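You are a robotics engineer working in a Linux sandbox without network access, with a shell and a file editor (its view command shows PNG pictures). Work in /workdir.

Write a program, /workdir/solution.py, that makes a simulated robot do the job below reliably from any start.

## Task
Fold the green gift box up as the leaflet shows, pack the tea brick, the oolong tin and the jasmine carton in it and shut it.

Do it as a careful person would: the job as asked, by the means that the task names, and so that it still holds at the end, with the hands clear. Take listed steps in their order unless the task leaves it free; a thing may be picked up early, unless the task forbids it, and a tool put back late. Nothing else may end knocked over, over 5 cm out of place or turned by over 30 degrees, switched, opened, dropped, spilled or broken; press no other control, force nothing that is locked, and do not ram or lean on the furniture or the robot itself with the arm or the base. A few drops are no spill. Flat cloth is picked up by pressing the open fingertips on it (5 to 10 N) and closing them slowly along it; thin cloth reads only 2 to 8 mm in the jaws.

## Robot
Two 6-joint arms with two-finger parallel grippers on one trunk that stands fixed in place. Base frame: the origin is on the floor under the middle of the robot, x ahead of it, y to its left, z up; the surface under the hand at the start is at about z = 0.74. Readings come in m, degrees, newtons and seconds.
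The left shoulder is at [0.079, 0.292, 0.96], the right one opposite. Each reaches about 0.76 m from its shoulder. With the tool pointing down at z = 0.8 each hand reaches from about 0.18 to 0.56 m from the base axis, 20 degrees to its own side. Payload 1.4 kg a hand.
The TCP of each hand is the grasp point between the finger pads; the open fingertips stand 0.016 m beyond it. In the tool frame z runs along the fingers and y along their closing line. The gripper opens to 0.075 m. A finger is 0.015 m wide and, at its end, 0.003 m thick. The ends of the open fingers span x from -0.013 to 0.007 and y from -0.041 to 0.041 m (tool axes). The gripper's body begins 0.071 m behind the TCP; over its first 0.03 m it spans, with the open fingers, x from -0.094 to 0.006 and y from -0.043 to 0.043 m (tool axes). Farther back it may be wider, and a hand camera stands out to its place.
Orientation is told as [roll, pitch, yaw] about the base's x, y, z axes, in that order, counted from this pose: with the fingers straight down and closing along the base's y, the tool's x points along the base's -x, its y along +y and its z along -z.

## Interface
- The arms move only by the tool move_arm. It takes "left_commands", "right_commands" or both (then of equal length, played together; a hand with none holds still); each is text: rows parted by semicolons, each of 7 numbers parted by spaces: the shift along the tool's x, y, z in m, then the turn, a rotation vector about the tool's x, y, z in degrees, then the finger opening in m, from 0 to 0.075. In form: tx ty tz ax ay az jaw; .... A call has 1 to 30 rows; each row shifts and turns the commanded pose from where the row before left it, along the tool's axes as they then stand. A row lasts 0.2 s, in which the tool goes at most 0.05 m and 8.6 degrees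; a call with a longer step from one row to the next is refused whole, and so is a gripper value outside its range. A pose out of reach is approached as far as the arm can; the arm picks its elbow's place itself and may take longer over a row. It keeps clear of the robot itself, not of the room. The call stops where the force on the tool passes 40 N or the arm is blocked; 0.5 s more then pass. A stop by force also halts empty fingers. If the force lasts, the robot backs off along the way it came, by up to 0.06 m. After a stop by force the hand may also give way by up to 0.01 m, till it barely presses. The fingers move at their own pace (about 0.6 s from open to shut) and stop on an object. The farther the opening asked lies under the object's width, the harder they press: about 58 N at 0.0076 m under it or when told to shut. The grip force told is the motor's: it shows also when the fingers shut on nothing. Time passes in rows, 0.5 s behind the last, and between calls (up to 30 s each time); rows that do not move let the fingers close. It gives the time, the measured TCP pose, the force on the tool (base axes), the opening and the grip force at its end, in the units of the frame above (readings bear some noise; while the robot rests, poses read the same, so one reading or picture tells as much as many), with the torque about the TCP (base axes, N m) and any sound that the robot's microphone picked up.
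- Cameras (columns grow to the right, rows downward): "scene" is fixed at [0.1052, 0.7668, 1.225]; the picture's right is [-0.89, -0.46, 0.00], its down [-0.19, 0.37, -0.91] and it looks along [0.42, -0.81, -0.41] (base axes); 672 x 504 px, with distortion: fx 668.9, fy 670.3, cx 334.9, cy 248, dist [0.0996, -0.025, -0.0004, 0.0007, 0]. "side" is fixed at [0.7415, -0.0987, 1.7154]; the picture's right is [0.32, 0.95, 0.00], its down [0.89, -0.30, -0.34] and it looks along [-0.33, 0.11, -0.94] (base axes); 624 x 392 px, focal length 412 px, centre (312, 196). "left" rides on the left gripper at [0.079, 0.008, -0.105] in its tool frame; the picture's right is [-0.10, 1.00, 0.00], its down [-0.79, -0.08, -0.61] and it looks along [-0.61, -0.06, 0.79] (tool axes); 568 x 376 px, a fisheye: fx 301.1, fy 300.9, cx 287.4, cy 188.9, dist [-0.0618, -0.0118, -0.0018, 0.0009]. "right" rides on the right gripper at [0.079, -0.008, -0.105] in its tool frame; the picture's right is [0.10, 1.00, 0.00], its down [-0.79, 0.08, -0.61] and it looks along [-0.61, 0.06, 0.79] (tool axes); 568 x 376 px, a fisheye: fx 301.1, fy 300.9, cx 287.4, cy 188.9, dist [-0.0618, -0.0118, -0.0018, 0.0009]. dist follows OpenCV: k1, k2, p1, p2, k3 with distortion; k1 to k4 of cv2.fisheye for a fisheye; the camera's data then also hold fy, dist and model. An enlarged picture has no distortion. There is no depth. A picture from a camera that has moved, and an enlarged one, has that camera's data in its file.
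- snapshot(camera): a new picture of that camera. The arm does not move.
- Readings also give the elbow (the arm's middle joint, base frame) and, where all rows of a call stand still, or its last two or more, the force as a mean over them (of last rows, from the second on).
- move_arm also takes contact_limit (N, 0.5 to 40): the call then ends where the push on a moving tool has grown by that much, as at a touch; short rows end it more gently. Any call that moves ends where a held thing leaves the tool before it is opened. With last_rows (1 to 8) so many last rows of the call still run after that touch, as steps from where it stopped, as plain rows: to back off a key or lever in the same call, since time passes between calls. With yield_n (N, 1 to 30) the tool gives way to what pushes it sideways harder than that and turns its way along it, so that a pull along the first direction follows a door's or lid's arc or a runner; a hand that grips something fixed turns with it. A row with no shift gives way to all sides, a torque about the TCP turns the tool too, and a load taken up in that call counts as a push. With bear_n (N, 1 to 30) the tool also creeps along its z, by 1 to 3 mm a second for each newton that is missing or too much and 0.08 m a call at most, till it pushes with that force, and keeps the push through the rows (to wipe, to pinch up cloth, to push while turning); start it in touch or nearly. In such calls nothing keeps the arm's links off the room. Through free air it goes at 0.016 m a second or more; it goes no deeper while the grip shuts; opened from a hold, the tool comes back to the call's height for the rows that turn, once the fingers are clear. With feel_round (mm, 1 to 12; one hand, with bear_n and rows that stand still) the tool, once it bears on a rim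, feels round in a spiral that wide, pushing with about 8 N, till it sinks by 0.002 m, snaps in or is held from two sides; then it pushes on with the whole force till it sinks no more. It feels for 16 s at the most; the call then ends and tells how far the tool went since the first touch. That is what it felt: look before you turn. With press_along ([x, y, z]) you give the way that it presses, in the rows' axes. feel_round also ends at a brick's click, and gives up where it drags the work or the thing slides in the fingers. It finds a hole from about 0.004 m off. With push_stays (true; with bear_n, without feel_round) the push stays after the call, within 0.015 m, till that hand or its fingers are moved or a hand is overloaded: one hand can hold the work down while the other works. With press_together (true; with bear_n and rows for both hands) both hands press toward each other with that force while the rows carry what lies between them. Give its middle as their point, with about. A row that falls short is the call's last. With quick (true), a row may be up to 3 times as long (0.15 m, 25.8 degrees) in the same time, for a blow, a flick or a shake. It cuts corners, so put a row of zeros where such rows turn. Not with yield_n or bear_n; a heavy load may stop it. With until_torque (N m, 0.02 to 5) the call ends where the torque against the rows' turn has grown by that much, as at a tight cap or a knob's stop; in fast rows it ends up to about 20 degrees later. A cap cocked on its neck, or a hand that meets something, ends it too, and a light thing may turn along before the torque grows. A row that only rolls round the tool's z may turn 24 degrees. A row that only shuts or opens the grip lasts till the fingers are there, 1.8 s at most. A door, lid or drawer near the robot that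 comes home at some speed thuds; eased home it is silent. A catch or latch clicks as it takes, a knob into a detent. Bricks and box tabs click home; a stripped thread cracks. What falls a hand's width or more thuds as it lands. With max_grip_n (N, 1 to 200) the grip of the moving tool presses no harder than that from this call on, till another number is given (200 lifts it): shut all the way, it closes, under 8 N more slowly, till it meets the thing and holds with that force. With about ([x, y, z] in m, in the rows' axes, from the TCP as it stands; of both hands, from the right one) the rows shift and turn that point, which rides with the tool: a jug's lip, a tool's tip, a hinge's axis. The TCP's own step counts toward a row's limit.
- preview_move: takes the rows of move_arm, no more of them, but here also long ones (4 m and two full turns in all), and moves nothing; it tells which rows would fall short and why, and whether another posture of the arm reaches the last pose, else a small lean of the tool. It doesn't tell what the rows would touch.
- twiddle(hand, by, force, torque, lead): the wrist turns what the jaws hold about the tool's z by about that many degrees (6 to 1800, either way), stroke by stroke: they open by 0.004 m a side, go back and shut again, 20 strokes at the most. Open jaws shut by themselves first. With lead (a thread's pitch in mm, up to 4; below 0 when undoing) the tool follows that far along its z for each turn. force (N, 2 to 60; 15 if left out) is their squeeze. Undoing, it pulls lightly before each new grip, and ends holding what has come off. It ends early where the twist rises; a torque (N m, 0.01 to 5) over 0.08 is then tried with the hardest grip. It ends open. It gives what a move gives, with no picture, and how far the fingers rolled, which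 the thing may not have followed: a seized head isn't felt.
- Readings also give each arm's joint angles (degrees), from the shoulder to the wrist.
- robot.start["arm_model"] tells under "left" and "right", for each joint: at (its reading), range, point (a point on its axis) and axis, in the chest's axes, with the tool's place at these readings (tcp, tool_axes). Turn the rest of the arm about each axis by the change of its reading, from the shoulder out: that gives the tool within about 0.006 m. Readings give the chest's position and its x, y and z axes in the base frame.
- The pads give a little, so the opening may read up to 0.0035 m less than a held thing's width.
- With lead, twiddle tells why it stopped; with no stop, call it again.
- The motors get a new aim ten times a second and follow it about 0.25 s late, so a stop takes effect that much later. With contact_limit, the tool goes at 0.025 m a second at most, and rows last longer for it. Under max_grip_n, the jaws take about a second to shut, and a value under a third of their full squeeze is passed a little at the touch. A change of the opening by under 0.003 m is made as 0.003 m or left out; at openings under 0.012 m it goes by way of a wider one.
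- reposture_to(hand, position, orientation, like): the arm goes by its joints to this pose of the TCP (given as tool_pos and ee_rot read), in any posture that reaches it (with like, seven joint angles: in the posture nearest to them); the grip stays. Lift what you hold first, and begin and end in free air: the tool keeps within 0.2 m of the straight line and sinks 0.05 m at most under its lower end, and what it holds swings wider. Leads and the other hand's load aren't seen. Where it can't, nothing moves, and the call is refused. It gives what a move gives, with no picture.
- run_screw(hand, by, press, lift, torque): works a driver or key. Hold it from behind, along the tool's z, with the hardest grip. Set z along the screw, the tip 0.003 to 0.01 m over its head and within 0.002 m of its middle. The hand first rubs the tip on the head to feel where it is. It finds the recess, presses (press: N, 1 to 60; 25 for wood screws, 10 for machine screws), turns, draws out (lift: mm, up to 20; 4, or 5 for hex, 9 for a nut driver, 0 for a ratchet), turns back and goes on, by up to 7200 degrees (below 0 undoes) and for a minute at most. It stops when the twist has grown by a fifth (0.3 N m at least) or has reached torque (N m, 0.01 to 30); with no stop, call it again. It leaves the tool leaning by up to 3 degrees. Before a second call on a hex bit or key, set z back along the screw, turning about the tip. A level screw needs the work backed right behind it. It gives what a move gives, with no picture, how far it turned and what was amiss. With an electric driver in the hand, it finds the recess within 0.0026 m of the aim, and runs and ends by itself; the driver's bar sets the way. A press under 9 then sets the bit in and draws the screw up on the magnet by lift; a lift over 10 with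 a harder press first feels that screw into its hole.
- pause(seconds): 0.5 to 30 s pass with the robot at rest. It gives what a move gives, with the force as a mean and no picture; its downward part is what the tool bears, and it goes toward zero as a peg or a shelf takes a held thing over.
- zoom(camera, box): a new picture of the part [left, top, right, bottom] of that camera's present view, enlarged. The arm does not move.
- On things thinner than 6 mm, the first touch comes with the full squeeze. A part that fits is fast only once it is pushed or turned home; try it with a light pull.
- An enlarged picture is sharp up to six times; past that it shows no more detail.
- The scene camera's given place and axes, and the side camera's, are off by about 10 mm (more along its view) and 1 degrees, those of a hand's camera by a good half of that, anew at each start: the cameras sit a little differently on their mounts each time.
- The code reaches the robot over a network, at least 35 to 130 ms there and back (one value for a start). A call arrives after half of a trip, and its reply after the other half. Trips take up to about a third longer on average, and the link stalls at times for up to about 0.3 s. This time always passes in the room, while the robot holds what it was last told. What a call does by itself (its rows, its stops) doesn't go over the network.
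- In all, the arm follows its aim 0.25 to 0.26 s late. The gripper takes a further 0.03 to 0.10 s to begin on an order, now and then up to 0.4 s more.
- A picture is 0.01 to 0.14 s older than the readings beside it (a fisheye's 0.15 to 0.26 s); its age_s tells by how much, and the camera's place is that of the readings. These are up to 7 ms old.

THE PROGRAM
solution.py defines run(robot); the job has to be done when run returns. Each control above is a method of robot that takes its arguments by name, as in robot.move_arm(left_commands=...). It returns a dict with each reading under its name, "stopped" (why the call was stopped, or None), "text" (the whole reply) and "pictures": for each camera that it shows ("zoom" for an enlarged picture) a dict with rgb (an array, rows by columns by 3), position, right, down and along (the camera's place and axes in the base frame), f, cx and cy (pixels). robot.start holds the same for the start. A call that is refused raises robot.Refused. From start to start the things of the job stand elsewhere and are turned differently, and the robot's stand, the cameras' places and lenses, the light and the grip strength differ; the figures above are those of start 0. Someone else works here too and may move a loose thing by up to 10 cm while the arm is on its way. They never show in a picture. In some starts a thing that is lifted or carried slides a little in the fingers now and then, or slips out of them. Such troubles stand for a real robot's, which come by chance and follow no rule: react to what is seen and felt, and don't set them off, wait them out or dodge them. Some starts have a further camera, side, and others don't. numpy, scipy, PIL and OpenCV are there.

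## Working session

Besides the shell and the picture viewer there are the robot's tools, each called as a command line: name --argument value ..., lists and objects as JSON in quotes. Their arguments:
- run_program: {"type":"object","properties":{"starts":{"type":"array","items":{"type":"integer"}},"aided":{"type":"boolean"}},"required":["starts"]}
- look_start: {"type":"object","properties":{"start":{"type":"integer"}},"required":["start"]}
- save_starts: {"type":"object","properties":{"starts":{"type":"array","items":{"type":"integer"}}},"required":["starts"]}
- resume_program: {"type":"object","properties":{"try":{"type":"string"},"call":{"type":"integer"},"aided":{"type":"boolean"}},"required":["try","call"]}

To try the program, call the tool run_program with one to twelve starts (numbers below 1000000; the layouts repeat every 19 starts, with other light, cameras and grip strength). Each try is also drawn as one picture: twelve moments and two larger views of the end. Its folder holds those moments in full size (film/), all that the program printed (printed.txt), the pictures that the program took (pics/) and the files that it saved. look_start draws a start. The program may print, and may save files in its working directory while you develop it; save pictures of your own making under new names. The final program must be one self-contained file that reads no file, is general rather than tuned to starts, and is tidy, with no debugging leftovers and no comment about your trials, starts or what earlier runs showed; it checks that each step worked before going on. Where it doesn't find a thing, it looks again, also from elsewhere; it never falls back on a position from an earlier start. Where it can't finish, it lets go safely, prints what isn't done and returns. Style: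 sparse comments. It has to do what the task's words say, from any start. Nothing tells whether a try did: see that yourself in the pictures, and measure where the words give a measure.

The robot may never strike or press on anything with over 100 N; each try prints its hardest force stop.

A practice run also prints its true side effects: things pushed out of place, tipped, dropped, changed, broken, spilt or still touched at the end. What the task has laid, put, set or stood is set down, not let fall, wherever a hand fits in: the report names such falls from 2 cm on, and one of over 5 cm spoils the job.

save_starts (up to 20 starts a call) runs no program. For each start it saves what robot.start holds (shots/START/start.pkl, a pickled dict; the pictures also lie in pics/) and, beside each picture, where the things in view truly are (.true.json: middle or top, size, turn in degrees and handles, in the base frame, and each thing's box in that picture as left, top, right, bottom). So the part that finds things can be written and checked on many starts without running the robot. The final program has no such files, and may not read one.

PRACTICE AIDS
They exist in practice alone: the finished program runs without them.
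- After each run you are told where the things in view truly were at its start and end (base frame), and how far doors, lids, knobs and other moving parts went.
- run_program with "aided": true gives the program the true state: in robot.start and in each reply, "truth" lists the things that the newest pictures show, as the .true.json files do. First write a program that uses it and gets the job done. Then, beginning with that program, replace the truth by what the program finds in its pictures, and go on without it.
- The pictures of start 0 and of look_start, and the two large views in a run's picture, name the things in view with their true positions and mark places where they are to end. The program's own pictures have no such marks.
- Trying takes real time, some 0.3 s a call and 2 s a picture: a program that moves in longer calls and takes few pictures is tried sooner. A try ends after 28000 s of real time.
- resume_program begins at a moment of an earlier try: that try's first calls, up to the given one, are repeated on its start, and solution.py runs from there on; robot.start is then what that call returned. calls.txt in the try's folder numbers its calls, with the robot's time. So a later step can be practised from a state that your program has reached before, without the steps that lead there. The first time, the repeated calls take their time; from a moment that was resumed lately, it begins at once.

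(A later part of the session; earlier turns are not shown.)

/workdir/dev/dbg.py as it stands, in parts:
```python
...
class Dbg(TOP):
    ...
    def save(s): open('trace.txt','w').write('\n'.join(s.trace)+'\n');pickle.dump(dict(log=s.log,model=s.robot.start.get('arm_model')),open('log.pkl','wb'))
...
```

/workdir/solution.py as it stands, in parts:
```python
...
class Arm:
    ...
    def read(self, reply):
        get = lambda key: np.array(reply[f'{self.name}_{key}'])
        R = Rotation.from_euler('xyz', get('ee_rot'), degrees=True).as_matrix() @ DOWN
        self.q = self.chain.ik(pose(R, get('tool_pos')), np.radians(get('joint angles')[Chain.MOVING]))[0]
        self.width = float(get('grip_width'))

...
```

```bash
cd /workdir/runs; ls 094_start90 094_start90/film; ls 094_start90/pics | tail -30 | tr '\n' ' '; grep -n -i -E "stop|force" 094_start90/calls.txt | head
```

```text
094_start90:
calls.txt
film
film.png
pics
printed.txt
solution.py

094_start90/film:
00_0s.png
01_31s.png
02_80s.png
03_115s.png
04_169s.png
05_240s.png
06_373s.png
07_514s.png
08_640s.png
09_751s.png
10_934s.png
11_1099s.png
621_right.json 621_right.png 622_zoom.json 622_zoom.png 623_zoom.json 623_zoom.png 644_left.json 644_left.png 645_right.json 645_right.png 646_zoom.json 646_zoom.png 647_zoom.json 647_zoom.png 669_left.json 669_left.png 670_right.json 670_right.png 671_zoom.json 671_zoom.png 672_zoom.json 672_zoom.png 704_left.json 704_left.png 705_right.json 705_right.png 706_zoom.json 706_zoom.png 707_zoom.json 707_zoom.png 
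```

View /workdir/runs/094_start90/film.png

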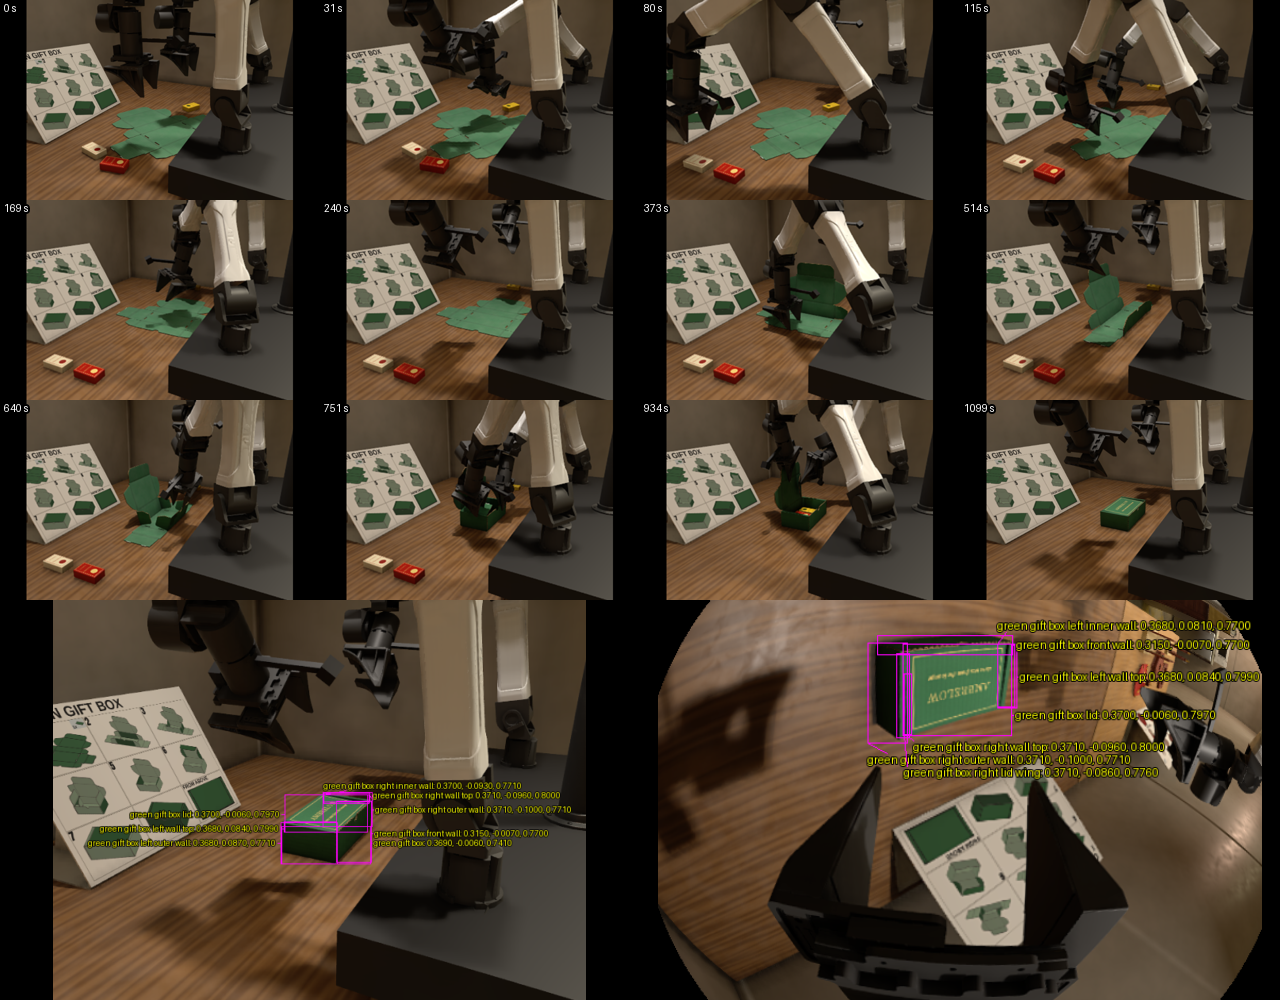

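```bash
cd /workdir/dev; cat > endm.py <<'E'
import sys,glob,json,numpy as np
from PIL import Image,ImageDraw
runs=sorted(glob.glob('/workdir/runs/'+sys.argv[1]+'*'),key=lambda s:int(s.split('start')[1]))
W,H=210,150;cols=6
im=Image.new('RGB',(W*cols,H*((2*len(runs)+cols-1)//cols)))
for i,r in enumerate(runs):
    P=sorted(glob.glob(r+'/pics/*_left.png'),key=lambda s:int(s.split('/')[-1].split('_')[0]))
    for j,p in enumerate((P[-int(sys.argv[2]) if len(sys.argv)>2 else -4],P[-1])):
        a=Image.open(p).convert('RGB');x=np.asarray(a).astype(int)
        g=(x[...,1]>x[...,0]+8)&(x[...,1]>x[...,2]);g[170:]=0
        ys,xs=np.nonzero(g);cx,cy=(np.median(xs),np.median(ys)) if len(xs) else (284,100)
        cy=max(cy,70)
        a=a.crop((int(cx-98),int(cy-70),int(cx+98),int(cy+70))).resize((W,H))
        ImageDraw.Draw(a).text((2,2),r.split('start')[1],fill='yellow');k=2*i+j
        im.paste(a,(k%cols*W,k//cols*H))
im.save('/workdir/view/a.png')
E
python3 endm.py 094 4
```

```text
(no output)
```

View /workdir/view/a.png

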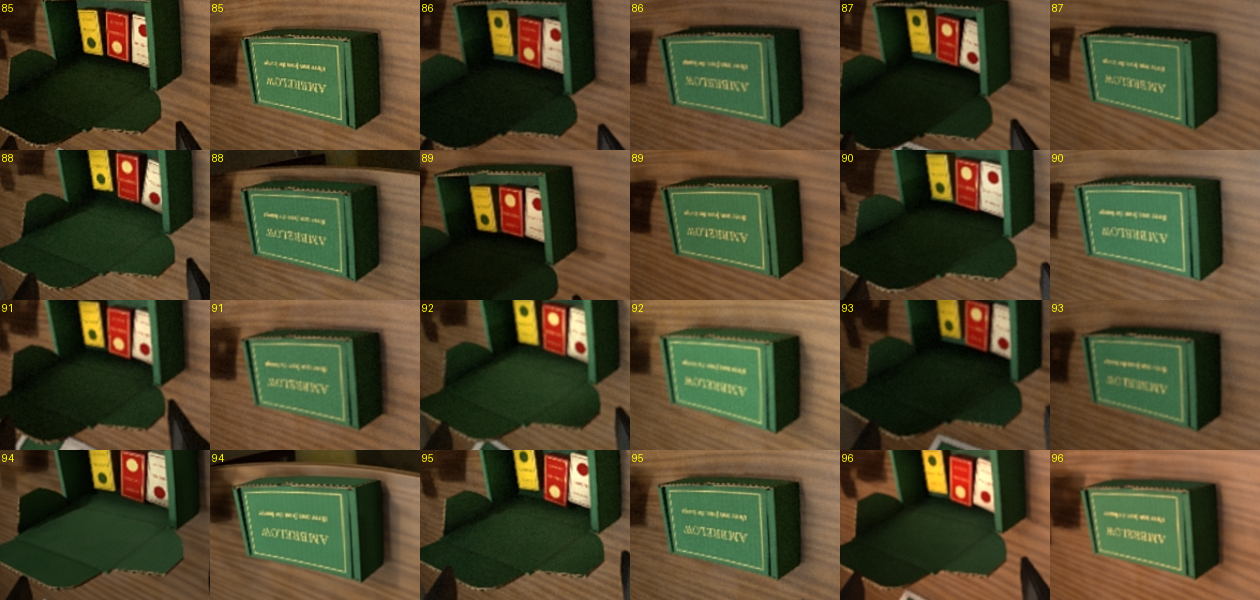

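```bash
cd /workdir; python3 - <<'E'
import ast,re,collections
s=open('solution.py').read();t=ast.parse(s)
names=collections.Counter(re.findall(r'[A-Za-z_]\w*',s))
for n in ast.walk(t):
    if isinstance(n,(ast.FunctionDef,ast.ClassDef)) and names[n.name]<2 and n.name!='run': print('unused',n.name)
    if isinstance(n,(ast.Import,ast.ImportFrom)):
        for a in n.names:
            if names[(a.asname or a.name).split('.')[0]]<2: print('unused import',a.name)
for n in t.body:
    if isinstance(n,ast.Assign):
        for x in ast.walk(n.targets[0]):
            if isinstance(x,ast.Name) and names[x.id]<2: print('unused const',x.id)
for f in ast.walk(t):
    if isinstance(f,ast.FunctionDef):
        st={x.id for x in ast.walk(f) if isinstance(x,ast.Name) and isinstance(x.ctx,ast.Store)}|{a.arg for a in f.args.args}
        ld={x.id for x in ast.walk(f) if isinstance(x,ast.Name) and isinstance(x.ctx,ast.Load)}
        u=st-ld-{'_','self'}
        if u: print('unused local',f.name,u)
print(max(map(len,s.split('\n'))))
E
grep -n -E "#|print\(|open\(|truth|pickle|import " solution.py | cut -c1-170; head -12 solution.py
```

```text
154
2:import re
3:from contextlib import suppress
4:from functools import partial
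6:import cv2
7:import numpy as np
8:from scipy.spatial import cKDTree
9:from scipy.spatial.transform import Rotation
167:# Box frame: origin on the table under the middle of the base, x to the right, y toward the lid.
394:    k = (np.abs(np.abs(EDGE_POINT[:, :2]) - (0.115, 0.056)) > (0.025, 0.003)).any(1)  # the slits beside the ears do not show
1151:        turn += np.clip(turn / 2, -6, 6)  # the fingertips slip a little
1421:        for count in range(20):  # tilting the hand lifts tabs that drag on the base
1561:            self.go({hand: self.grip(item, pitch, 0.05)}, step=0.02)  # a finger may have landed on top of the item
1943:            print(f'Stopped: {trouble}. Not done:', ', '.join(what for what, _ in steps[count:]))
1945:    print('The box is folded, packed and shut.')
"""Folds the green gift box from its flat blank, packs the three teas and shuts the lid."""
import re
from contextlib import suppress
from functools import partial

import cv2
import numpy as np
from scipy.spatial import cKDTree
from scipy.spatial.transform import Rotation

X, Y, Z = np.eye(3)
LEFT, RIGHT = 'left', 'right'
```

```bash
cd /workdir/dev; cat s60_job.py s80_pack.py s85_lid.py
```

```text
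FURNITURE = np.array([(x, y, z) for y in np.arange(-0.41, 0.42, 0.02) for x, z in ((0.15, 0.85), (0.15, 0.875), (0.15, 0.9), (0.12, 0.9))])
LOOKOUTS = np.array([(0.25, 0.27, TABLE + 0.345), (0.33, 0.25, TABLE + 0.36)])


class Job(Rig):
    def __init__(self, robot):
        super().__init__(robot)
        self.box, self.angles = np.eye(4), dict.fromkeys(NAMES, 0.)

    def obstacles(self, hand):
        """Points on the box, the table, the robot's trunk and the other arm."""
        other = self.arms[LEFT if hand == RIGHT else RIGHT]
        middles, radii = other.spheres(other.q)
        shell = middles[:, None] + radii[:, None, None] * np.r_[np.eye(3), -np.eye(3)]
        return cKDTree(np.r_[apply(self.box, box_points(self.angles)), shell.reshape(-1, 3), FURNITURE])

    def clearance(self, hand, q, obstacles):
        middles, radii = self.arms[hand].spheres(q)
        return (np.minimum(obstacles.query(middles)[0], middles[:, 2] - TABLE - 0.02) - radii).min()

    def ease(self, hand, *ways):
        """How easily the hand gets there: the least of its joints' slack and its room, as a share of enough."""
        arm, least = self.arms[hand], 1
        for way in ways:
            q = arm.solve(way.pose, arm.chain.rest)
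            if q is None:
                return -1
            middles, radii = arm.spheres(q)
            room = (cKDTree(FURNITURE).query(middles)[0] - radii).min()
            least = min(np.abs(q[:, None] - arm.chain.limits).min() / 0.15, room / 0.03, least)
        return least

    def route(self, hand, way):
        """Joint poses that lead to the waypoint, over the box if the straight way is not clear."""
        arm, obstacles, best = self.arms[hand], self.obstacles(hand), (-1, None)

        def detours(M):
            x, y, _ = apply(M, TIP)
            lifted, high = pose(p=(0, 0, 0.07)) @ M, Way(rot(Y, -35) @ DOWN, (np.clip(x, 0.34, 0.45), y, TABLE + 0.27)).pose
            return [], [lifted], [high], [lifted, high]

        for rise in detours(arm.pose):
            for fall in detours(way.pose):
                stops = [arm.q]
                for M in rise + fall[::-1] + [way.pose]:
                    stops.append(arm.solve(M, stops[-1]))
                    if stops[-1] is None:
                        break
                else:
                    gaps = [self.clearance(hand, q, obstacles) for a, b in zip(stops, stops[1:]) for q in np.linspace(a, b, 9)]
                    gap = min(min(gaps) - min(gaps[0], gaps[-1], 0.02), 0) - 0.0005 * len(stops)
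                    best = max(best, (gap, stops[1:]), key=lambda option: option[0])
                    if gap > -0.0025:
                        return best[1]
        return best[1]

    def travel(self, ways):
        """Moves free hands to their waypoints, one after the other."""
        for hand, way in ways.items():
            arm = self.arms[hand]
            for _ in range(3):
                stops, lost = self.route(hand, way), arm.lost
                if stops is None:
                    raise Hitch(f'the {hand} hand cannot reach a pose that it needs')
                if lost:
                    arm.goal = arm.q
                arm.target, arm.lost = stops[-1], False
                path = [(q, arm.jaw) for q in stops[:-1]] + [(stops[-1], arm.jaw if way.jaw is None else way.jaw)]
                if self.play({hand: path}, step=0.04, turn=8):
                    if lost:
                        arm.goal = arm.q
                        self.play({hand: path[-1:]})
                    break
            else:
                raise Hitch(f'the way of the {hand} hand is blocked')

    def lookout(self, hand, eye=LOOKOUTS[0]):
        """Where the hand stands aside and its camera overlooks the work."""
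        eye = eye * (1, self.arms[hand].side, 1)
        return Way(attitude((0.385, 0, TABLE + 0.05) - eye, -X) @ rot(Y, 18), eye, jaw=OPEN, at=CAMERA)

    def parked(self, hand, eye=LOOKOUTS[0]):
        arm = self.arms[hand]
        return np.linalg.norm((arm.pose - self.lookout(hand, eye).pose)[:3, 3]) < 0.02 and arm.jaw == OPEN and not arm.lost

    def park(self, *hands, eye=LOOKOUTS[0]):
        for hand in sorted(hands or self.arms, key=lambda hand: -self.arms[hand].place()[2]):
            if not self.parked(hand, eye):
                try:
                    self.travel({hand: self.lookout(hand, eye)})
                except Hitch:
                    self.withdraw()
                    self.travel({hand: self.lookout(hand, eye)})

    def withdraw(self):
        """Takes the load off both hands, lets go of the card and draws the fingers back along themselves."""
        busy = [arm for arm in self.arms.values() if arm.place()[2] < TABLE + 0.22]
        for arm in busy:
            self.play({arm.name: [(arm.q, arm.width + 0.02 * (0.0012 < arm.width < 0.05))]}, hold=2, max_grip_n=200)
        for arm in busy:
            back = arm.chain.ik(pose(p=0.025 * Z) @ arm.chain.fk(arm.q) @ pose(p=-0.06 * Z), arm.q)[0]
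            self.play({arm.name: [(back, arm.jaw)]}, step=0.015)
            arm.target = back


class Packer(Folder):
    def grip(self, item, pitch, lift=0., jaw=None, press=0.):
        """The fingers on the long sides of an item, the wrist drawn back along it by pitch."""
        R = item[:3, :3] @ attitude((0, np.tan(np.radians(pitch)), -1), -Y)
        return Way(R, apply(item, (0, -0.008, 0.007 + lift)), -press * Z, jaw)

    def hover(self, item, pitch):
        """Above the item, where the hand's camera sees it whole."""
        return self.grip(item @ pose(p=(0, -0.05 * np.tan(np.radians(pitch)), 0)), pitch, 0.075, OPEN)

    def grips(self, name, pitches=(15, 30, 0, -20), skews=(0, 15, -15, 30, -30)):
        """(ease, how the jaws are turned on the item, pitch), the plainest first. Skewed jaws square the item as they shut."""
        item = self.items[name]
        for skew in skews:
            for turn in (skew, skew + 180) if item[0, 1] > 0 else (skew + 180, skew):
                M = item @ pose(rot(Z, turn))
                for pitch in pitches:
                    yield self.ease(self.hand_for(name), self.grip(M, pitch), self.hover(M, pitch)), turn, pitch

    def way_to(self, spot, name, ease, turn, pitch):
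        """The grip with its ease over the whole way to the spot."""
        path = between(self.items[name] @ pose(rot(Z, turn)), spot)
        return min(ease, self.ease(self.hand_for(name), *[self.grip(M, pitch, 0.04) for M in path])), turn, pitch, spot

    def packing_grip(self, name):
        beside = flat_pose(0.365, np.copysign(0.19, self.items[name][1, 3]), -90)
        return first_good((self.way_to(beside, name, *grip) for grip in self.grips(name, [30], [0])), 0.7)[:3]

    def hand_for(self, name):
        return LEFT if self.items[name][1, 3] > 0 else RIGHT

    def inspect(self, name, turn, pitch):
        """Looks for the item from right above where it should be, then from either side; tells whether it is seen."""
        hand = self.hand_for(name)
        for aside in (0, 0.06, -0.06):
            way = self.hover(self.items[name] @ pose(rot(Z, turn)) @ pose(p=(aside, 0, abs(aside) / 3)), pitch)
            with suppress(Hitch):
                if self.ease(hand, way) > 0.1:
                    self.travel({hand: way})
            if self.spot_item(hand, name):
                return True
        return False

    def approach(self, name, turn, pitch):
        """Hovers over the item until it is seen to lie right there, near where the grip was planned; tells whether it does."""
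        planned = self.items[name]
        for _ in range(4):
            thought = self.items[name]
            if not (self.inspect(name, turn, pitch) and close_to(self.items[name], planned, 0.035, 25)):
                break
            if close_to(self.items[name], thought, 0.01, 10):
                return True
        return False

    def find_again(self, name):
        if not self.inspect(name, *first_good(self.grips(name), 0.7)[1:]):
            self.find_items([name])

    def drag(self, name):
        """A fingertip on its top draws an item that lies too near or too far for a grip."""
        hand, pull = self.hand_for(name), np.sign(0.42 - self.items[name][0, 3])

        def way(R, lift, drawn=0., press=0., jaw=0.):
            return Way(R, self.items[name][:3, 3] + (pull * drawn, 0, ITEM_HEIGHT + lift), press * (0.5 * pull * X - Z), jaw)

        attitudes = [attitude((slope, 0, -1), stalk) for slope in (0, -0.4, 0.5, -0.7, 0.9, 1.3) for stalk in (Y, -Y, -X)[:2 + (slope < 0)]]
        ease, R = first_good(((self.ease(hand, way(R, 0.06, 0.05), way(R, 0), way(R, 0, 0.08)), R) for R in attitudes), 0.7)
        if ease < 0.1:
            raise GiveUp(f'the {name} is out of reach')
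        self.travel({hand: way(R, 0.06, 0.05, jaw=OPEN)})
        if self.spot_item(hand, name) and self.ease(hand, way(R, 0)) > 0.05:
            self.go({hand: [way(R, 0.06, 0.05)] * 3 + [way(R, 0.008)]}, step=0.015)
            self.go({hand: [way(R, 0, press=6), way(R, 0, 0.08, 6)]}, step=0.008)
            self.go({hand: [way(R, 0.01, 0.075), way(R, 0.06, 0.09, jaw=OPEN)]}, step=0.015)

    def release(self, hand, place, pitch, opening):
        self.carrying = False
        self.go({hand: self.grip(place, pitch, jaw=opening)}, hold=3, max_grip_n=200)
        self.go({hand: self.grip(place, pitch, 0.09)}, step=0.02)

    def carry(self, name, turn, pitch, deliver):
        """Takes an item and delivers it; after a hitch, an item that is still held goes back where it was."""
        hand = self.hand_for(name)
        arm = self.arms[hand]
        for first in (True, False):
            if not self.approach(name, turn, pitch):
                return
            item = self.items[name] @ pose(rot(Z, turn))
            self.travel({hand: self.grip(item, pitch, 0.045, 0.072)})
            self.go({hand: self.grip(item, pitch)}, step=0.012)
            self.settle(hand)
            if not first or arm.place()[2] < TABLE + 0.016:
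                break
            self.go({hand: self.grip(item, pitch, 0.05)}, step=0.02)  # a finger may have landed on top of the item
        self.jaws(hand, 0, max_grip_n=35)
        if not 0.033 < arm.width < (0.056 if turn % 180 else 0.044):
            return self.release(hand, item, pitch, OPEN)
        try:
            self.carrying = True
            deliver(hand, item)
        except Hitch:
            self.call('pause', seconds=1)
            self.carrying = arm.width > 0.03
            if not self.carrying:
                raise
            here = pose(item[:3, :3], (*arm.place()[:2], TABLE))
            self.go({hand: Way(arm.pose[:3, :3], here[:3, 3] + 0.11 * Z)}, step=0.015)
            self.bring(hand, pitch, here, item, 0.1)

    def bring(self, hand, pitch, start, spot, lift):
        self.go({hand: [self.grip(M, pitch, lift) for M in between(start, spot)]})
        self.go({hand: self.grip(spot, pitch, press=2)}, step=0.012)
        self.release(hand, spot, pitch, 0.066)

    def shift(self, name, turn, pitch, spot):
        """Carries an item low over the table to the spot."""
        def deliver(hand, item):
            self.bring(hand, pitch, item, spot, 0.04)
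            self.items[name] = spot

        self.carry(name, turn, pitch, deliver)

    def pack(self, name, lowered, slid):
        """Lowers an item into the box at x = lowered and slides it along the floor."""
        inside = lambda x, y=-0.003: self.box @ pose(p=(x, y, 0.003))

        def deliver(hand, item):
            arm = self.arms[hand]
            beside, over = inside(-0.19 * arm.side, -0.014), inside(lowered, -0.01)
            low = [self.grip(M, 30, lift) for M, lift in zip(between(item, beside), (0.025, 0.035, 0.045, 0.07, 0.098))]
            self.go({hand: low + [self.grip(M, 30, 0.098) for M in between(beside, over)[1:]]})
            self.go({hand: self.grip(inside(lowered), 30, 0.075)}, step=0.012)
            self.settle(hand)
            self.go({hand: self.grip(inside(lowered), 30, 0.003)}, step=0.012)
            if arm.place()[2] > self.box[2, 3] + 0.024:
                raise Hitch('the item does not go down into the box')
            place = inside(slid, 0.006)
            self.go({hand: [self.grip(place, 30, 0.002), self.grip(place, 30, press=2)]}, step=0.008)
            self.release(hand, place, 30, 0.046)

        self.carry(name, *self.packing_grip(name)[1:], deliver)


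def first_good(options, enough):
    """The first option whose leading score is enough, or else the best."""
    tried = []
    for option in options:
        if option[0] > enough:
            return option
        tried.append(option)
    return max(tried, key=lambda option: option[0])


def between(start, end, count=5):
    turn = wrap(yaw_of(end) - yaw_of(start))
    return [pose(rot(Z, yaw_of(start) + u * turn), (start + u * (end - start))[:3, 3]) for u in np.linspace(0, 1, count)]


class Closer(Packer):
    def tuck_grip(self, side, lid, tuck, radius, jaw=0., press=0.):
        """The hand on this side astride the tuck, pressing along the lid."""
        fold, outward = Crease(self.box, 'tuck', {**self.angles, 'lid': lid}), self.box[:3, 0] * side
        R = attitude(-outward * 0.5 - fold.ray(tuck), outward)
        return Way(R, fold.point(tuck, radius) + outward * (0.015 + tuck * 1.5e-4), -press * fold.out, jaw)

    def fold_wing(self, side, end):
        """One hand holds the lid upright from above; a fingertip of the other swings the wing round past its place."""
        hand, other = (RIGHT, LEFT)[::side]
        lid, upright, rest = self.angles['lid'], 87 - self.angles['back'], self.angles['wing', side]
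        crease = Crease(self.box, ('wing', side), {**self.angles, 'lid': upright})
        holder = lambda lid, radius=-0.01, jaw=0., press=0.: self.tuck_grip(-side, lid, 0, radius, jaw, press)

        def way(angle, gap=0., aside=0.):
            along = rot(Z, side * np.interp(angle, (0, 70, 160), (6, 0, -22))) @ (-side, 0, -np.interp(angle, (0, 90), (0.5, 0.36)))
            R = self.aim(along, rot(along, side * np.interp(angle, (0, 160), (10, -15))) @ -Z)
            p = crease.point(angle, 0.038, 0.014, np.interp(angle, (0, 70, 130, 160), (0.008, 0.002, 0.003, 0.005)) + gap)
            return Way(R, p + self.box[:3, 0] * side * aside, jaw=0)

        self.travel({other: holder(lid, 0.062, 0.05)})
        self.go({other: holder(lid, jaw=0.05)})
        self.settle(other)
        self.jaws(other, 0)
        self.go({other: [holder(upright), holder(upright, press=12)]}, step=0.008)
        self.travel({hand: way(rest, 0.015, 0.05)})
        self.go({hand: way(rest, 0.015)})
        self.go({hand: [way(a) for a in np.linspace(rest, 120, 7)]}, step=0.012)
        reached = self.sweep(hand, crease, 120, end, way)
        self.call('pause', seconds=7)
        self.go({hand: [way(a) for a in np.linspace(reached, 80, 5)] + [way(80, aside=0.07)]}, step=0.015)
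        self.go({other: [holder(upright)] + [holder(upright, jaw=0.04)] * 3 + [holder(upright, 0.062, 0.04)]}, step=0.02)
        self.park(other)

    def follow(self, hand, ways):
        """Goes from waypoint to waypoint, pushing harder by what the hand lags; tells how many it has passed."""
        arm, plane, force = self.arms[hand], self.box[:3, 1:3], np.zeros(3)
        for count, way in enumerate(ways):
            way.force = force
            self.go({hand: way}, step=0.012)
            levers, lag = arm.levers(way.at) @ plane, (apply(way.pose, way.at) - arm.place(way.at)) @ plane
            if np.linalg.norm(lag) > 0.02:
                return count
            force = force + 0.6 * plane @ np.linalg.solve(levers.T @ (levers / STIFFNESS[:, None]), lag)
            force *= min(1, 9 / np.linalg.norm(force))
        return len(ways)

    def pin_wall(self, x, y):
        """The left hand lays its fingers on the left wall, their tip at x, y, and pins the box; returns the ways that let go."""
        def way(x, lift, press=0.):
            return Way(self.aim((2, 0, -1), -Y), self.at(x, y, 0.063 + lift), -press * Z, 0)

        for _ in range(3):
            self.travel({LEFT: way(x, 0.05)})
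            self.go({LEFT: way(x, 0.005)})
            self.settle(LEFT)
            self.settle(LEFT)
            self.go({LEFT: [way(x, 0, 3), way(x, 0, 18)]}, step=0.008)
            across, _, height = apply(inv(self.box), self.arms[LEFT].place())
            if height > 0.05:
                return {LEFT: [way(x, 0), way(-0.1, 0.015), way(-0.2, 0.06)]}
            self.withdraw()
            x += 0.003 * np.sign(x - across)
        raise Hitch('the box cannot be pinned')

    def bend_tuck(self, end):
        """The right hand takes the tuck by its faces and bends it forward while the lid leans back."""
        lid, tuck = self.angles['lid'], self.angles['tuck']
        way = lambda lid, tuck, radius=0.026, jaw=0.: self.tuck_grip(1, lid, tuck, radius, jaw)
        self.travel({RIGHT: way(lid, tuck, 0.075, 0.045)})
        self.go({RIGHT: way(lid, tuck, jaw=0.045)})
        self.settle(RIGHT)
        self.jaws(RIGHT, 0)
        self.go({RIGHT: [way(*a) for a in np.linspace((lid, tuck), (-8, 70), 6)]}, step=0.012, turn=5)
        self.follow(RIGHT, [way(*a) for a in np.linspace((-20, 92), (72 - end, end), 4)])
        self.call('pause', seconds=6)
        self.go({RIGHT: [way(*a) for a in np.linspace((72 - end, end), (-12, 70), 5)]}, step=0.015)
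        self.go({RIGHT: [way(-12, 70, radius, 0.035) for radius in (0.026, 0.026, 0.08)]}, step=0.02)

    def lead_tuck(self):
        """The right hand, astride the fold, leads the tuck down behind the front wall."""
        def astride(lid, tuck, gap=0., slack=0.):
            fold = Crease(self.box, 'tuck', {**self.angles, 'lid': lid})
            tool = -lid * 0.47
            R = attitude(-0.7 * self.box[:3, 0] - fold.ray(tool), self.box[:3, 0])
            p = fold.point(tuck, 0.035 - lid * 6e-5, 0, 0.002)
            jaw = ((p - fold.origin) @ fold.up + 0.002) / np.cos(np.radians(tool)) + slack
            return Way(R, p + 0.02 * self.box[:3, 0] - gap * R[:, 2], jaw=jaw, at=finger(R, fold.up, jaw) + 0.006 * X)

        def on_top(lid, tool, jaw, press):
            fold = Crease(self.box, 'tuck', {**self.angles, 'lid': lid})
            R = attitude(-0.7 * self.box[:3, 0] - fold.ray(tool), self.box[:3, 0])
            p = fold.point(180, 0.031) - 0.002 * fold.up + 0.02 * self.box[:3, 0]
            return Way(R, p, press * fold.up, jaw, finger(R, -fold.up, jaw) + 0.006 * X)

        lid, tuck = self.angles['lid'], self.angles['tuck']
        self.travel({RIGHT: astride(lid, tuck, 0.045, 0.02)})
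        self.go({RIGHT: astride(lid, tuck, 0.005, 0.012)})
        self.settle(RIGHT)
        path = [*np.linspace((lid, tuck, 0, 0.012), (lid + 7, 110, 0, 0.012), 4)[1:], (max(lid, 8), 114, 0, 0.003)]
        path += [(a, 114) for a in (20, 30, 40, 48, 53, 53, 60, 66, 70) if a > lid]
        passed = self.follow(RIGHT, [astride(*a) for a in path])
        if passed < len(path):
            self.go({RIGHT: [astride(*a) for a in path[:passed][::-1]] + [astride(lid, tuck, 0.045, 0.02)]}, step=0.015)
            return
        self.go({RIGHT: [on_top(71, -40, 0.034, 3), on_top(73, -60, 0.034, 3)] + [on_top(74, -62, jaw, 3) for jaw in (0.043, 0.052, 0.06)]},
                step=0.008, turn=5)
        self.go({RIGHT: [on_top(82, -70, 0.06, 4), on_top(90, -80, 0.06, 6), on_top(90, -80, 0.06, 14)]}, step=0.008)
        self.call('pause', seconds=10)
        self.go({RIGHT: [on_top(90, -80, 0.06, 0), on_top(50, -80, 0.06, 0)]}, step=0.012)

    def press_lid(self):
        def way(lid, gap=0., force=0.):
            return Way(self.aim((-0.5, 0.15, -1), X), self.crease('lid').point(lid, 0.085, 0, 0.002 + gap), -force * Z, 0)

        self.travel({RIGHT: way(65, 0.04)})
        self.go({RIGHT: [way(70), way(80, force=4), way(90, force=6), way(90, force=14)]}, step=0.008)
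        self.call('pause', seconds=10)
        self.go({RIGHT: [way(90), way(90, 0.06)]}, step=0.012)
```

run_program --starts '[97,98,99,100,101,102,103,107,108,112,119,122]'

```text
start 97: the program ran to its end; ended at 1048 s after 608 calls; force stops 0; side effects: none; picture: runs/095_start97/film.png
truly, at the start (base frame, m): green gift box middle [0.314, 0.013, 0.741], turned -115.0 degrees; tea brick middle [0.266, 0.403, 0.75], turned 121.0 degrees; green gift box inside top [0.318, 0.011, 0.743], turned -115.0 degrees; oolong tin middle [0.302, 0.262, 0.751], turned 94.0 degrees; jasmine carton middle [0.434, -0.25, 0.751], turned -176.0 degrees; green gift box right back ear middle [0.339, -0.125, 0.741], turned to 0.0 degrees (shut 90.0, open 0.0); green gift box right outer wall middle [0.262, -0.098, 0.741], turned to -0.0 degrees (shut 90.0, open 0.0); green gift box right wall top middle [0.248, -0.127, 0.741], turned to 0.0 degrees (shut 90.0, open 0.0); green gift box back wall middle [0.389, -0.023, 0.741], turned to -0.0 degrees (shut 90.0, open 0.0); green gift box right inner wall middle [0.234, -0.156, 0.741], turned to 0.0 degrees (shut 90.0, open 0.0); green gift box right lid wing middle [0.419, -0.151, 0.741], turned to 0.0 degrees (shut 90.0, open 0.0); green gift box right front ear middle [0.192, -0.055, 0.741], turned to -0.0 degrees (shut 90.0, open 0.0); green gift box left front ear middle [0.289, 0.151, 0.741], turned to -0.0 degrees (shut 90.0, open 0.0); green gift box lid middle [0.463, -0.057, 0.741], turned to -0.0 degrees (shut 90.0, open 0.0); green gift box left inner wall middle [0.394, 0.182, 0.741], turned to 0.0 degrees (shut 90.0, open 0.0); green gift box left wall top middle [0.38, 0.153, 0.741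], turned to 0.0 degrees (shut 90.0, open 0.0)
truly, at the end (base frame, m): green gift box middle [0.361, -0.005, 0.741], turned -87.0 degrees; green gift box inside top [0.365, -0.004, 0.743], turned -87.0 degrees; oolong tin middle [0.369, 0.003, 0.754], turned 86.0 degrees; jasmine carton middle [0.372, -0.048, 0.754], turned -87.0 degrees; green gift box right wall top middle [0.365, -0.095, 0.8], turned to 82.5 degrees (shut 90.0, open 0.0); green gift box left wall top middle [0.357, 0.086, 0.799], turned to 94.9 degrees (shut 90.0, open 0.0); green gift box right front ear middle [0.335, -0.096, 0.769], turned to 89.5 degrees (shut 90.0, open 0.0); green gift box right outer wall middle [0.365, -0.098, 0.771], turned to 89.6 degrees (shut 90.0, open 0.0); green gift box left outer wall middle [0.357, 0.089, 0.771], turned to 89.6 degrees (shut 90.0, open 0.0); green gift box right lid wing middle [0.366, -0.086, 0.776], turned to 91.9 degrees (shut 90.0, open 0.0); green gift box left lid wing middle [0.358, 0.076, 0.776], turned to 92.7 degrees (shut 90.0, open 0.0); green gift box right inner wall middle [0.365, -0.091, 0.772], turned to 96.7 degrees (shut 90.0, open 0.0); green gift box left front ear middle [0.326, 0.084, 0.769], turned to 89.5 degrees (shut 90.0, open 0.0); green gift box left inner wall middle [0.357, 0.082, 0.77], turned to 85.2 degrees (shut 90.0, open 0.0); green gift box left back ear middle [0.387, 0.087, 0.769], turned to 89.5 degrees (shut 90.0, open 0.0); green gift box right back ear middle [0.395, -0.093, 0.769], turned to 89.5 degrees (shut 90.0, open 0.0)
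truly, parts that move: green gift box right back ear turns from 90 (shut) to 0 (open) degrees: 0 at the start, -34.1 to 149.4 on the way, 89.5 at the end; green gift box right outer wall turns from 90 (shut) to 0 (open) degrees: -0 at the start, -0 to 90.5 on the way, 89.6 at the end; green gift box right wall top turns from 90 (shut) to 0 (open) degrees: 0 at the start, 0 to 97.7 on the way, 82.5 at the end; green gift box back wall turns from 90 (shut) to 0 (open) degrees: -0 at the start, -0 to 148.4 on the way, 91 at the end; green gift box right inner wall turns from 90 (shut) to 0 (open) degrees: 0 at the start, 0 to 109.4 on the way, 96.7 at the end; green gift box right lid wing turns from 90 (shut) to 0 (open) degrees: 0 at the start, 0 to 155.4 on the way, 91.9 at the end; green gift box right front ear turns from 90 (shut) to 0 (open) degrees: -0 at the start, -27.8 to 145 on the way, 89.5 at the end; green gift box left front ear turns from 90 (shut) to 0 (open) degrees: -0 at the start, -27.8 to 153.5 on the way, 89.5 at the end
The box is folded, packed and shut.

start 98: the program ran to its end; ended at 1120 s after 632 calls; force stops 0; side effects: none; picture: runs/095_start98/film.png
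truly, at the start (base frame, m): green gift box middle [0.275, -0.103, 0.741], turned -87.0 degrees; tea brick middle [0.497, 0.197, 0.75], turned -110.0 degrees; green gift box inside top [0.279, -0.103, 0.743], turned -87.0 degrees; oolong tin middle [0.391, 0.18, 0.751], turned -169.0 degrees; jasmine carton middle [0.386, -0.366, 0.751], turned -69.0 degrees; green gift box left wall top middle [0.268, 0.052, 0.741], turned to 0.0 degrees (shut 90.0, open 0.0); green gift box left inner wall middle [0.267, 0.083, 0.741], turned to 0.0 degrees (shut 90.0, open 0.0); green gift box left outer wall middle [0.269, 0.019, 0.741], turned to -0.0 degrees (shut 90.0, open 0.0); green gift box back wall middle [0.358, -0.099, 0.741], turned to -0.0 degrees (shut 90.0, open 0.0); green gift box left back ear middle [0.351, 0.014, 0.741], turned to 0.0 degrees (shut 90.0, open 0.0); green gift box left front ear middle [0.188, 0.007, 0.741], turned to -0.0 degrees (shut 90.0, open 0.0); green gift box right outer wall middle [0.281, -0.225, 0.741], turned to -0.0 degrees (shut 90.0, open 0.0); green gift box right back ear middle [0.362, -0.213, 0.741], turned to 0.0 degrees (shut 90.0, open 0.0); green gift box right wall top middle [0.282, -0.258, 0.741], turned to 0.0 degrees (shut 90.0, open 0.0); green gift box front wall middle [0.192, -0.107, 0.741], turned to 0.0 degrees (shut 90.0, open 0.0); green gift box right front ear middle [0.199, -0.22, 0.741], turned to -0.0 degrees (shut 90.0, open 0.0)
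truly, at the end (base frame, m): green gift box middle [0.373, -0.007, 0.741], turned -87.0 degrees; tea brick middle [0.384, 0.044, 0.753], turned -95.0 degrees; green gift box inside top [0.377, -0.006, 0.743], turned -87.0 degrees; jasmine carton middle [0.375, -0.05, 0.754], turned -88.0 degrees; green gift box right wall top middle [0.378, -0.097, 0.8], turned to 82.0 degrees (shut 90.0, open 0.0); green gift box left wall top middle [0.369, 0.084, 0.799], turned to 94.9 degrees (shut 90.0, open 0.0); green gift box right front ear middle [0.347, -0.098, 0.769], turned to 89.5 degrees (shut 90.0, open 0.0); green gift box right outer wall middle [0.378, -0.1, 0.771], turned to 89.6 degrees (shut 90.0, open 0.0); green gift box right lid wing middle [0.378, -0.087, 0.776], turned to 93.1 degrees (shut 90.0, open 0.0); green gift box right inner wall middle [0.378, -0.093, 0.772], turned to 97.3 degrees (shut 90.0, open 0.0); green gift box left outer wall middle [0.369, 0.087, 0.771], turned to 89.6 degrees (shut 90.0, open 0.0); green gift box left lid wing middle [0.37, 0.075, 0.776], turned to 91.3 degrees (shut 90.0, open 0.0); green gift box left front ear middle [0.339, 0.082, 0.769], turned to 89.5 degrees (shut 90.0, open 0.0); green gift box left inner wall middle [0.369, 0.08, 0.77], turned to 85.1 degrees (shut 90.0, open 0.0); green gift box right back ear middle [0.408, -0.095, 0.769], turned to 89.5 degrees (shut 90.0, open 0.0); green gift box left back ear middle [0.399, 0.085, 0.769], turned to 89.5 degrees (shut 90.0, open 0.0)
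truly, parts that move: green gift box left wall top turns from 90 (shut) to 0 (open) degrees: 0 at the start, 0 to 98.3 on the way, 94.9 at the end; green gift box left inner wall turns from 90 (shut) to 0 (open) degrees: 0 at the start, 0 to 108.2 on the way, 85.1 at the end; green gift box left outer wall turns from 90 (shut) to 0 (open) degrees: -0 at the start, -0 to 90.5 on the way, 89.6 at the end; green gift box back wall turns from 90 (shut) to 0 (open) degrees: -0 at the start, -0.1 to 150.6 on the way, 91 at the end; green gift box left back ear turns from 90 (shut) to 0 (open) degrees: 0 at the start, -43.2 to 147.9 on the way, 89.5 at the end; green gift box left front ear turns from 90 (shut) to 0 (open) degrees: -0 at the start, -28.2 to 146.8 on the way, 89.5 at the end; green gift box right outer wall turns from 90 (shut) to 0 (open) degrees: -0 at the start, -0 to 90.5 on the way, 89.6 at the end; green gift box right back ear turns from 90 (shut) to 0 (open) degrees: 0 at the start, -43.2 to 147.7 on the way, 89.5 at the end
The box is folded, packed and shut.

start 99: the program ran to its end; ended at 1053 s after 629 calls; force stops 0; side effects: none; picture: runs/095_start99/film.png
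truly, at the start (base frame, m): green gift box middle [0.373, 0.059, 0.741], turned -157.0 degrees; tea brick middle [0.244, 0.307, 0.75], turned 79.0 degrees; green gift box inside top [0.374, 0.055, 0.743], turned -157.0 degrees; oolong tin middle [0.358, 0.473, 0.751], turned 177.0 degrees; jasmine carton middle [0.255, -0.301, 0.751], turned 59.0 degrees; green gift box right back ear middle [0.301, -0.062, 0.741], turned to 0.0 degrees (shut 90.0, open 0.0); green gift box right outer wall middle [0.261, 0.01, 0.741], turned to -0.0 degrees (shut 90.0, open 0.0); green gift box right wall top middle [0.231, -0.003, 0.741], turned to 0.0 degrees (shut 90.0, open 0.0); green gift box right inner wall middle [0.202, -0.016, 0.741], turned to 0.0 degrees (shut 90.0, open 0.0); green gift box right lid wing middle [0.344, -0.134, 0.741], turned to 0.0 degrees (shut 90.0, open 0.0); green gift box back wall middle [0.406, -0.018, 0.741], turned to -0.0 degrees (shut 90.0, open 0.0); green gift box right front ear middle [0.236, 0.088, 0.741], turned to -0.0 degrees (shut 90.0, open 0.0); green gift box lid middle [0.438, -0.092, 0.741], turned to -0.0 degrees (shut 90.0, open 0.0); green gift box front wall middle [0.34, 0.135, 0.741], turned to 0.0 degrees (shut 90.0, open 0.0); green gift box left front ear middle [0.445, 0.179, 0.741], turned to -0.0 degrees (shut 90.0, open 0.0); green gift box tuck flap middle [0.469, -0.163, 0.741], turned to -0.0 degrees (shut 90.0, open 0.0)
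truly, at the end (base frame, m): green gift box middle [0.374, -0.006, 0.741], turned -88.0 degrees; tea brick middle [0.386, 0.043, 0.753], turned 84.0 degrees; green gift box inside top [0.378, -0.006, 0.743], turned -88.0 degrees; oolong tin middle [0.377, 0.003, 0.754], turned 84.0 degrees; jasmine carton middle [0.374, -0.049, 0.754], turned 92.0 degrees; green gift box left wall top middle [0.371, 0.084, 0.799], turned to 92.9 degrees (shut 90.0, open 0.0); green gift box right wall top middle [0.377, -0.096, 0.8], turned to 81.2 degrees (shut 90.0, open 0.0); green gift box left outer wall middle [0.371, 0.087, 0.771], turned to 89.5 degrees (shut 90.0, open 0.0); green gift box left lid wing middle [0.372, 0.075, 0.776], turned to 90.7 degrees (shut 90.0, open 0.0); green gift box left front ear middle [0.34, 0.083, 0.769], turned to 89.5 degrees (shut 90.0, open 0.0); green gift box left inner wall middle [0.371, 0.08, 0.771], turned to 86.4 degrees (shut 90.0, open 0.0); green gift box right front ear middle [0.346, -0.097, 0.769], turned to 89.5 degrees (shut 90.0, open 0.0); green gift box right outer wall middle [0.377, -0.1, 0.771], turned to 89.6 degrees (shut 90.0, open 0.0); green gift box right lid wing middle [0.377, -0.087, 0.776], turned to 94.6 degrees (shut 90.0, open 0.0); green gift box left back ear middle [0.401, 0.085, 0.769], turned to 89.5 degrees (shut 90.0, open 0.0); green gift box right inner wall middle [0.376, -0.093, 0.772], turned to 98.0 degrees (shut 90.0, open 0.0)
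truly, parts that move: green gift box right back ear turns from 90 (shut) to 0 (open) degrees: 0 at the start, -44.4 to 151.8 on the way, 89.5 at the end; green gift box right outer wall turns from 90 (shut) to 0 (open) degrees: -0 at the start, -0 to 90.5 on the way, 89.6 at the end; green gift box right wall top turns from 90 (shut) to 0 (open) degrees: 0 at the start, 0 to 98.2 on the way, 81.2 at the end; green gift box right inner wall turns from 90 (shut) to 0 (open) degrees: 0 at the start, 0 to 109.7 on the way, 98 at the end; green gift box right lid wing turns from 90 (shut) to 0 (open) degrees: 0 at the start, 0 to 159.8 on the way, 94.6 at the end; green gift box back wall turns from 90 (shut) to 0 (open) degrees: -0 at the start, -0 to 150.9 on the way, 91 at the end; green gift box right front ear turns from 90 (shut) to 0 (open) degrees: -0 at the start, -23.6 to 146.1 on the way, 89.5 at the end; green gift box lid turns from 90 (shut) to 0 (open) degrees: -0 at the start, -35.2 to 91.5 on the way, 91.5 at the end
The box is folded, packed and shut.

start 100: the program ran to its end; ended at 1115 s after 651 calls; force stops 0; side effects: none; picture: runs/095_start100/film.png
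truly, at the start (base frame, m): green gift box middle [0.446, 0.052, 0.741], turned -73.0 degrees; tea brick middle [0.381, 0.357, 0.75], turned 10.0 degrees; green gift box inside top [0.45, 0.053, 0.743], turned -73.0 degrees; oolong tin middle [0.604, 0.382, 0.751], turned 175.0 degrees; jasmine carton middle [0.427, -0.235, 0.751], turned 30.0 degrees; green gift box left inner wall middle [0.392, 0.231, 0.741], turned to 0.0 degrees (shut 90.0, open 0.0); green gift box left wall top middle [0.401, 0.2, 0.741], turned to 0.0 degrees (shut 90.0, open 0.0); green gift box left front ear middle [0.335, 0.137, 0.741], turned to -0.0 degrees (shut 90.0, open 0.0); green gift box left outer wall middle [0.41, 0.169, 0.741], turned to -0.0 degrees (shut 90.0, open 0.0); green gift box left back ear middle [0.491, 0.185, 0.741], turned to 0.0 degrees (shut 90.0, open 0.0); green gift box front wall middle [0.367, 0.028, 0.741], turned to 0.0 degrees (shut 90.0, open 0.0); green gift box back wall middle [0.526, 0.076, 0.741], turned to -0.0 degrees (shut 90.0, open 0.0); green gift box left lid wing middle [0.574, 0.199, 0.741], turned to 0.0 degrees (shut 90.0, open 0.0); green gift box lid middle [0.604, 0.1, 0.741], turned to -0.0 degrees (shut 90.0, open 0.0); green gift box right front ear middle [0.401, -0.08, 0.741], turned to -0.0 degrees (shut 90.0, open 0.0); green gift box right outer wall middle [0.482, -0.065, 0.741], turned to -0.0 degrees (shut 90.0, open 0.0)
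truly, at the end (base frame, m): green gift box middle [0.343, -0.016, 0.741], turned -91.0 degrees; tea brick middle [0.355, 0.035, 0.753], turned 80.0 degrees; green gift box inside top [0.347, -0.016, 0.743], turned -91.0 degrees; oolong tin middle [0.351, -0.008, 0.754], turned 83.0 degrees; jasmine carton middle [0.346, -0.061, 0.754], turned 88.0 degrees; green gift box left wall top middle [0.345, 0.074, 0.799], turned to 94.9 degrees (shut 90.0, open 0.0); green gift box right wall top middle [0.341, -0.106, 0.8], turned to 80.6 degrees (shut 90.0, open 0.0); green gift box left outer wall middle [0.345, 0.077, 0.771], turned to 89.6 degrees (shut 90.0, open 0.0); green gift box left lid wing middle [0.346, 0.065, 0.776], turned to 91.4 degrees (shut 90.0, open 0.0); green gift box left front ear middle [0.315, 0.075, 0.769], turned to 89.5 degrees (shut 90.0, open 0.0); green gift box right lid wing middle [0.342, -0.099, 0.776], turned to 89.0 degrees (shut 90.0, open 0.0); green gift box right outer wall middle [0.341, -0.11, 0.771], turned to 89.6 degrees (shut 90.0, open 0.0); green gift box left inner wall middle [0.345, 0.071, 0.77], turned to 85.4 degrees (shut 90.0, open 0.0); green gift box right front ear middle [0.31, -0.105, 0.769], turned to 89.5 degrees (shut 90.0, open 0.0); green gift box right inner wall middle [0.341, -0.103, 0.772], turned to 98.6 degrees (shut 90.0, open 0.0); green gift box left back ear middle [0.375, 0.073, 0.769], turned to 89.5 degrees (shut 90.0, open 0.0)
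truly, parts that move: green gift box left inner wall turns from 90 (shut) to 0 (open) degrees: 0 at the start, 0 to 110.7 on the way, 85.4 at the end; green gift box left wall top turns from 90 (shut) to 0 (open) degrees: 0 at the start, -0.1 to 98.2 on the way, 94.9 at the end; green gift box left front ear turns from 90 (shut) to 0 (open) degrees: -0 at the start, -27.6 to 153.2 on the way, 89.5 at the end; green gift box left outer wall turns from 90 (shut) to 0 (open) degrees: -0 at the start, -0 to 90.5 on the way, 89.6 at the end; green gift box left back ear turns from 90 (shut) to 0 (open) degrees: 0 at the start, -57.9 to 148.4 on the way, 89.5 at the end; green gift box front wall turns from 90 (shut) to 0 (open) degrees: 0 at the start, 0 to 148 on the way, 89.3 at the end; green gift box back wall turns from 90 (shut) to 0 (open) degrees: -0 at the start, -0 to 154.7 on the way, 91 at the end; green gift box left lid wing turns from 90 (shut) to 0 (open) degrees: 0 at the start, 0 to 154.4 on the way, 91.4 at the end
The box is folded, packed and shut.

start 101: the program ran to its end; ended at 1136 s after 639 calls; force stops 2, the hardest at 40 N; side effects: none; picture: runs/095_start101/film.png
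truly, at the start (base frame, m): green gift box middle [0.408, -0.1, 0.741], turned 159.0 degrees; tea brick middle [0.309, 0.184, 0.75], turned -125.0 degrees; green gift box inside top [0.407, -0.103, 0.743], turned 159.0 degrees; oolong tin middle [0.491, 0.21, 0.751], turned -126.0 degrees; jasmine carton middle [0.468, -0.433, 0.751], turned -38.0 degrees; green gift box lid middle [0.349, -0.253, 0.741], turned to -0.0 degrees (shut 90.0, open 0.0); green gift box back wall middle [0.378, -0.177, 0.741], turned to -0.0 degrees (shut 90.0, open 0.0); green gift box right lid wing middle [0.252, -0.216, 0.741], turned to 0.0 degrees (shut 90.0, open 0.0); green gift box right back ear middle [0.273, -0.135, 0.741], turned to 0.0 degrees (shut 90.0, open 0.0); green gift box tuck flap middle [0.321, -0.325, 0.741], turned to -0.0 degrees (shut 90.0, open 0.0); green gift box left lid wing middle [0.445, -0.291, 0.741], turned to 0.0 degrees (shut 90.0, open 0.0); green gift box left back ear middle [0.485, -0.217, 0.741], turned to 0.0 degrees (shut 90.0, open 0.0); green gift box right outer wall middle [0.294, -0.055, 0.741], turned to -0.0 degrees (shut 90.0, open 0.0); green gift box right wall top middle [0.264, -0.044, 0.741], turned to 0.0 degrees (shut 90.0, open 0.0); green gift box left outer wall middle [0.522, -0.144, 0.741], turned to -0.0 degrees (shut 90.0, open 0.0); green gift box right inner wall middle [0.234, -0.032, 0.741], turned to 0.0 degrees (shut 90.0, open 0.0)
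truly, at the end (base frame, m): green gift box middle [0.385, -0.014, 0.741], turned -87.0 degrees; tea brick middle [0.393, 0.04, 0.753], turned -95.0 degrees; green gift box inside top [0.389, -0.014, 0.743], turned -87.0 degrees; oolong tin middle [0.392, -0.005, 0.754], turned -93.0 degrees; jasmine carton middle [0.396, -0.057, 0.754], turned -87.0 degrees; green gift box left wall top middle [0.38, 0.076, 0.799], turned to 91.1 degrees (shut 90.0, open 0.0); green gift box right wall top middle [0.389, -0.104, 0.8], turned to 81.4 degrees (shut 90.0, open 0.0); green gift box left outer wall middle [0.38, 0.08, 0.771], turned to 89.5 degrees (shut 90.0, open 0.0); green gift box left lid wing middle [0.382, 0.067, 0.776], turned to 92.7 degrees (shut 90.0, open 0.0); green gift box left front ear middle [0.35, 0.075, 0.769], turned to 89.5 degrees (shut 90.0, open 0.0); green gift box left inner wall middle [0.38, 0.072, 0.771], turned to 88.2 degrees (shut 90.0, open 0.0); green gift box right front ear middle [0.358, -0.105, 0.769], turned to 89.5 degrees (shut 90.0, open 0.0); green gift box right outer wall middle [0.389, -0.107, 0.771], turned to 89.6 degrees (shut 90.0, open 0.0); green gift box right lid wing middle [0.389, -0.094, 0.776], turned to 93.8 degrees (shut 90.0, open 0.0); green gift box right inner wall middle [0.389, -0.1, 0.772], turned to 97.8 degrees (shut 90.0, open 0.0); green gift box left back ear middle [0.41, 0.078, 0.769], turned to 89.5 degrees (shut 90.0, open 0.0)
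truly, parts that move: green gift box lid turns from 90 (shut) to 0 (open) degrees: -0 at the start, -34.6 to 91.5 on the way, 91.5 at the end; green gift box back wall turns from 90 (shut) to 0 (open) degrees: -0 at the start, -0.1 to 147.6 on the way, 91 at the end; green gift box right lid wing turns from 90 (shut) to 0 (open) degrees: 0 at the start, 0 to 158.4 on the way, 93.8 at the end; green gift box right back ear turns from 90 (shut) to 0 (open) degrees: 0 at the start, -30.5 to 149.8 on the way, 89.5 at the end; green gift box tuck flap turns from 90 (shut) to 0 (open) degrees: -0 at the start, -0 to 117.4 on the way, 88.1 at the end; green gift box left lid wing turns from 90 (shut) to 0 (open) degrees: 0 at the start, -2.1 to 160.2 on the way, 92.7 at the end; green gift box left back ear turns from 90 (shut) to 0 (open) degrees: 0 at the start, -30.5 to 153.6 on the way, 89.5 at the end; green gift box right outer wall turns from 90 (shut) to 0 (open) degrees: -0 at the start, -0 to 90.5 on the way, 89.6 at the end
The box is folded, packed and shut.

start 102: the program ran to its end; ended at 1145 s after 628 calls; force stops 0; side effects: none; picture: runs/095_start102/film.png
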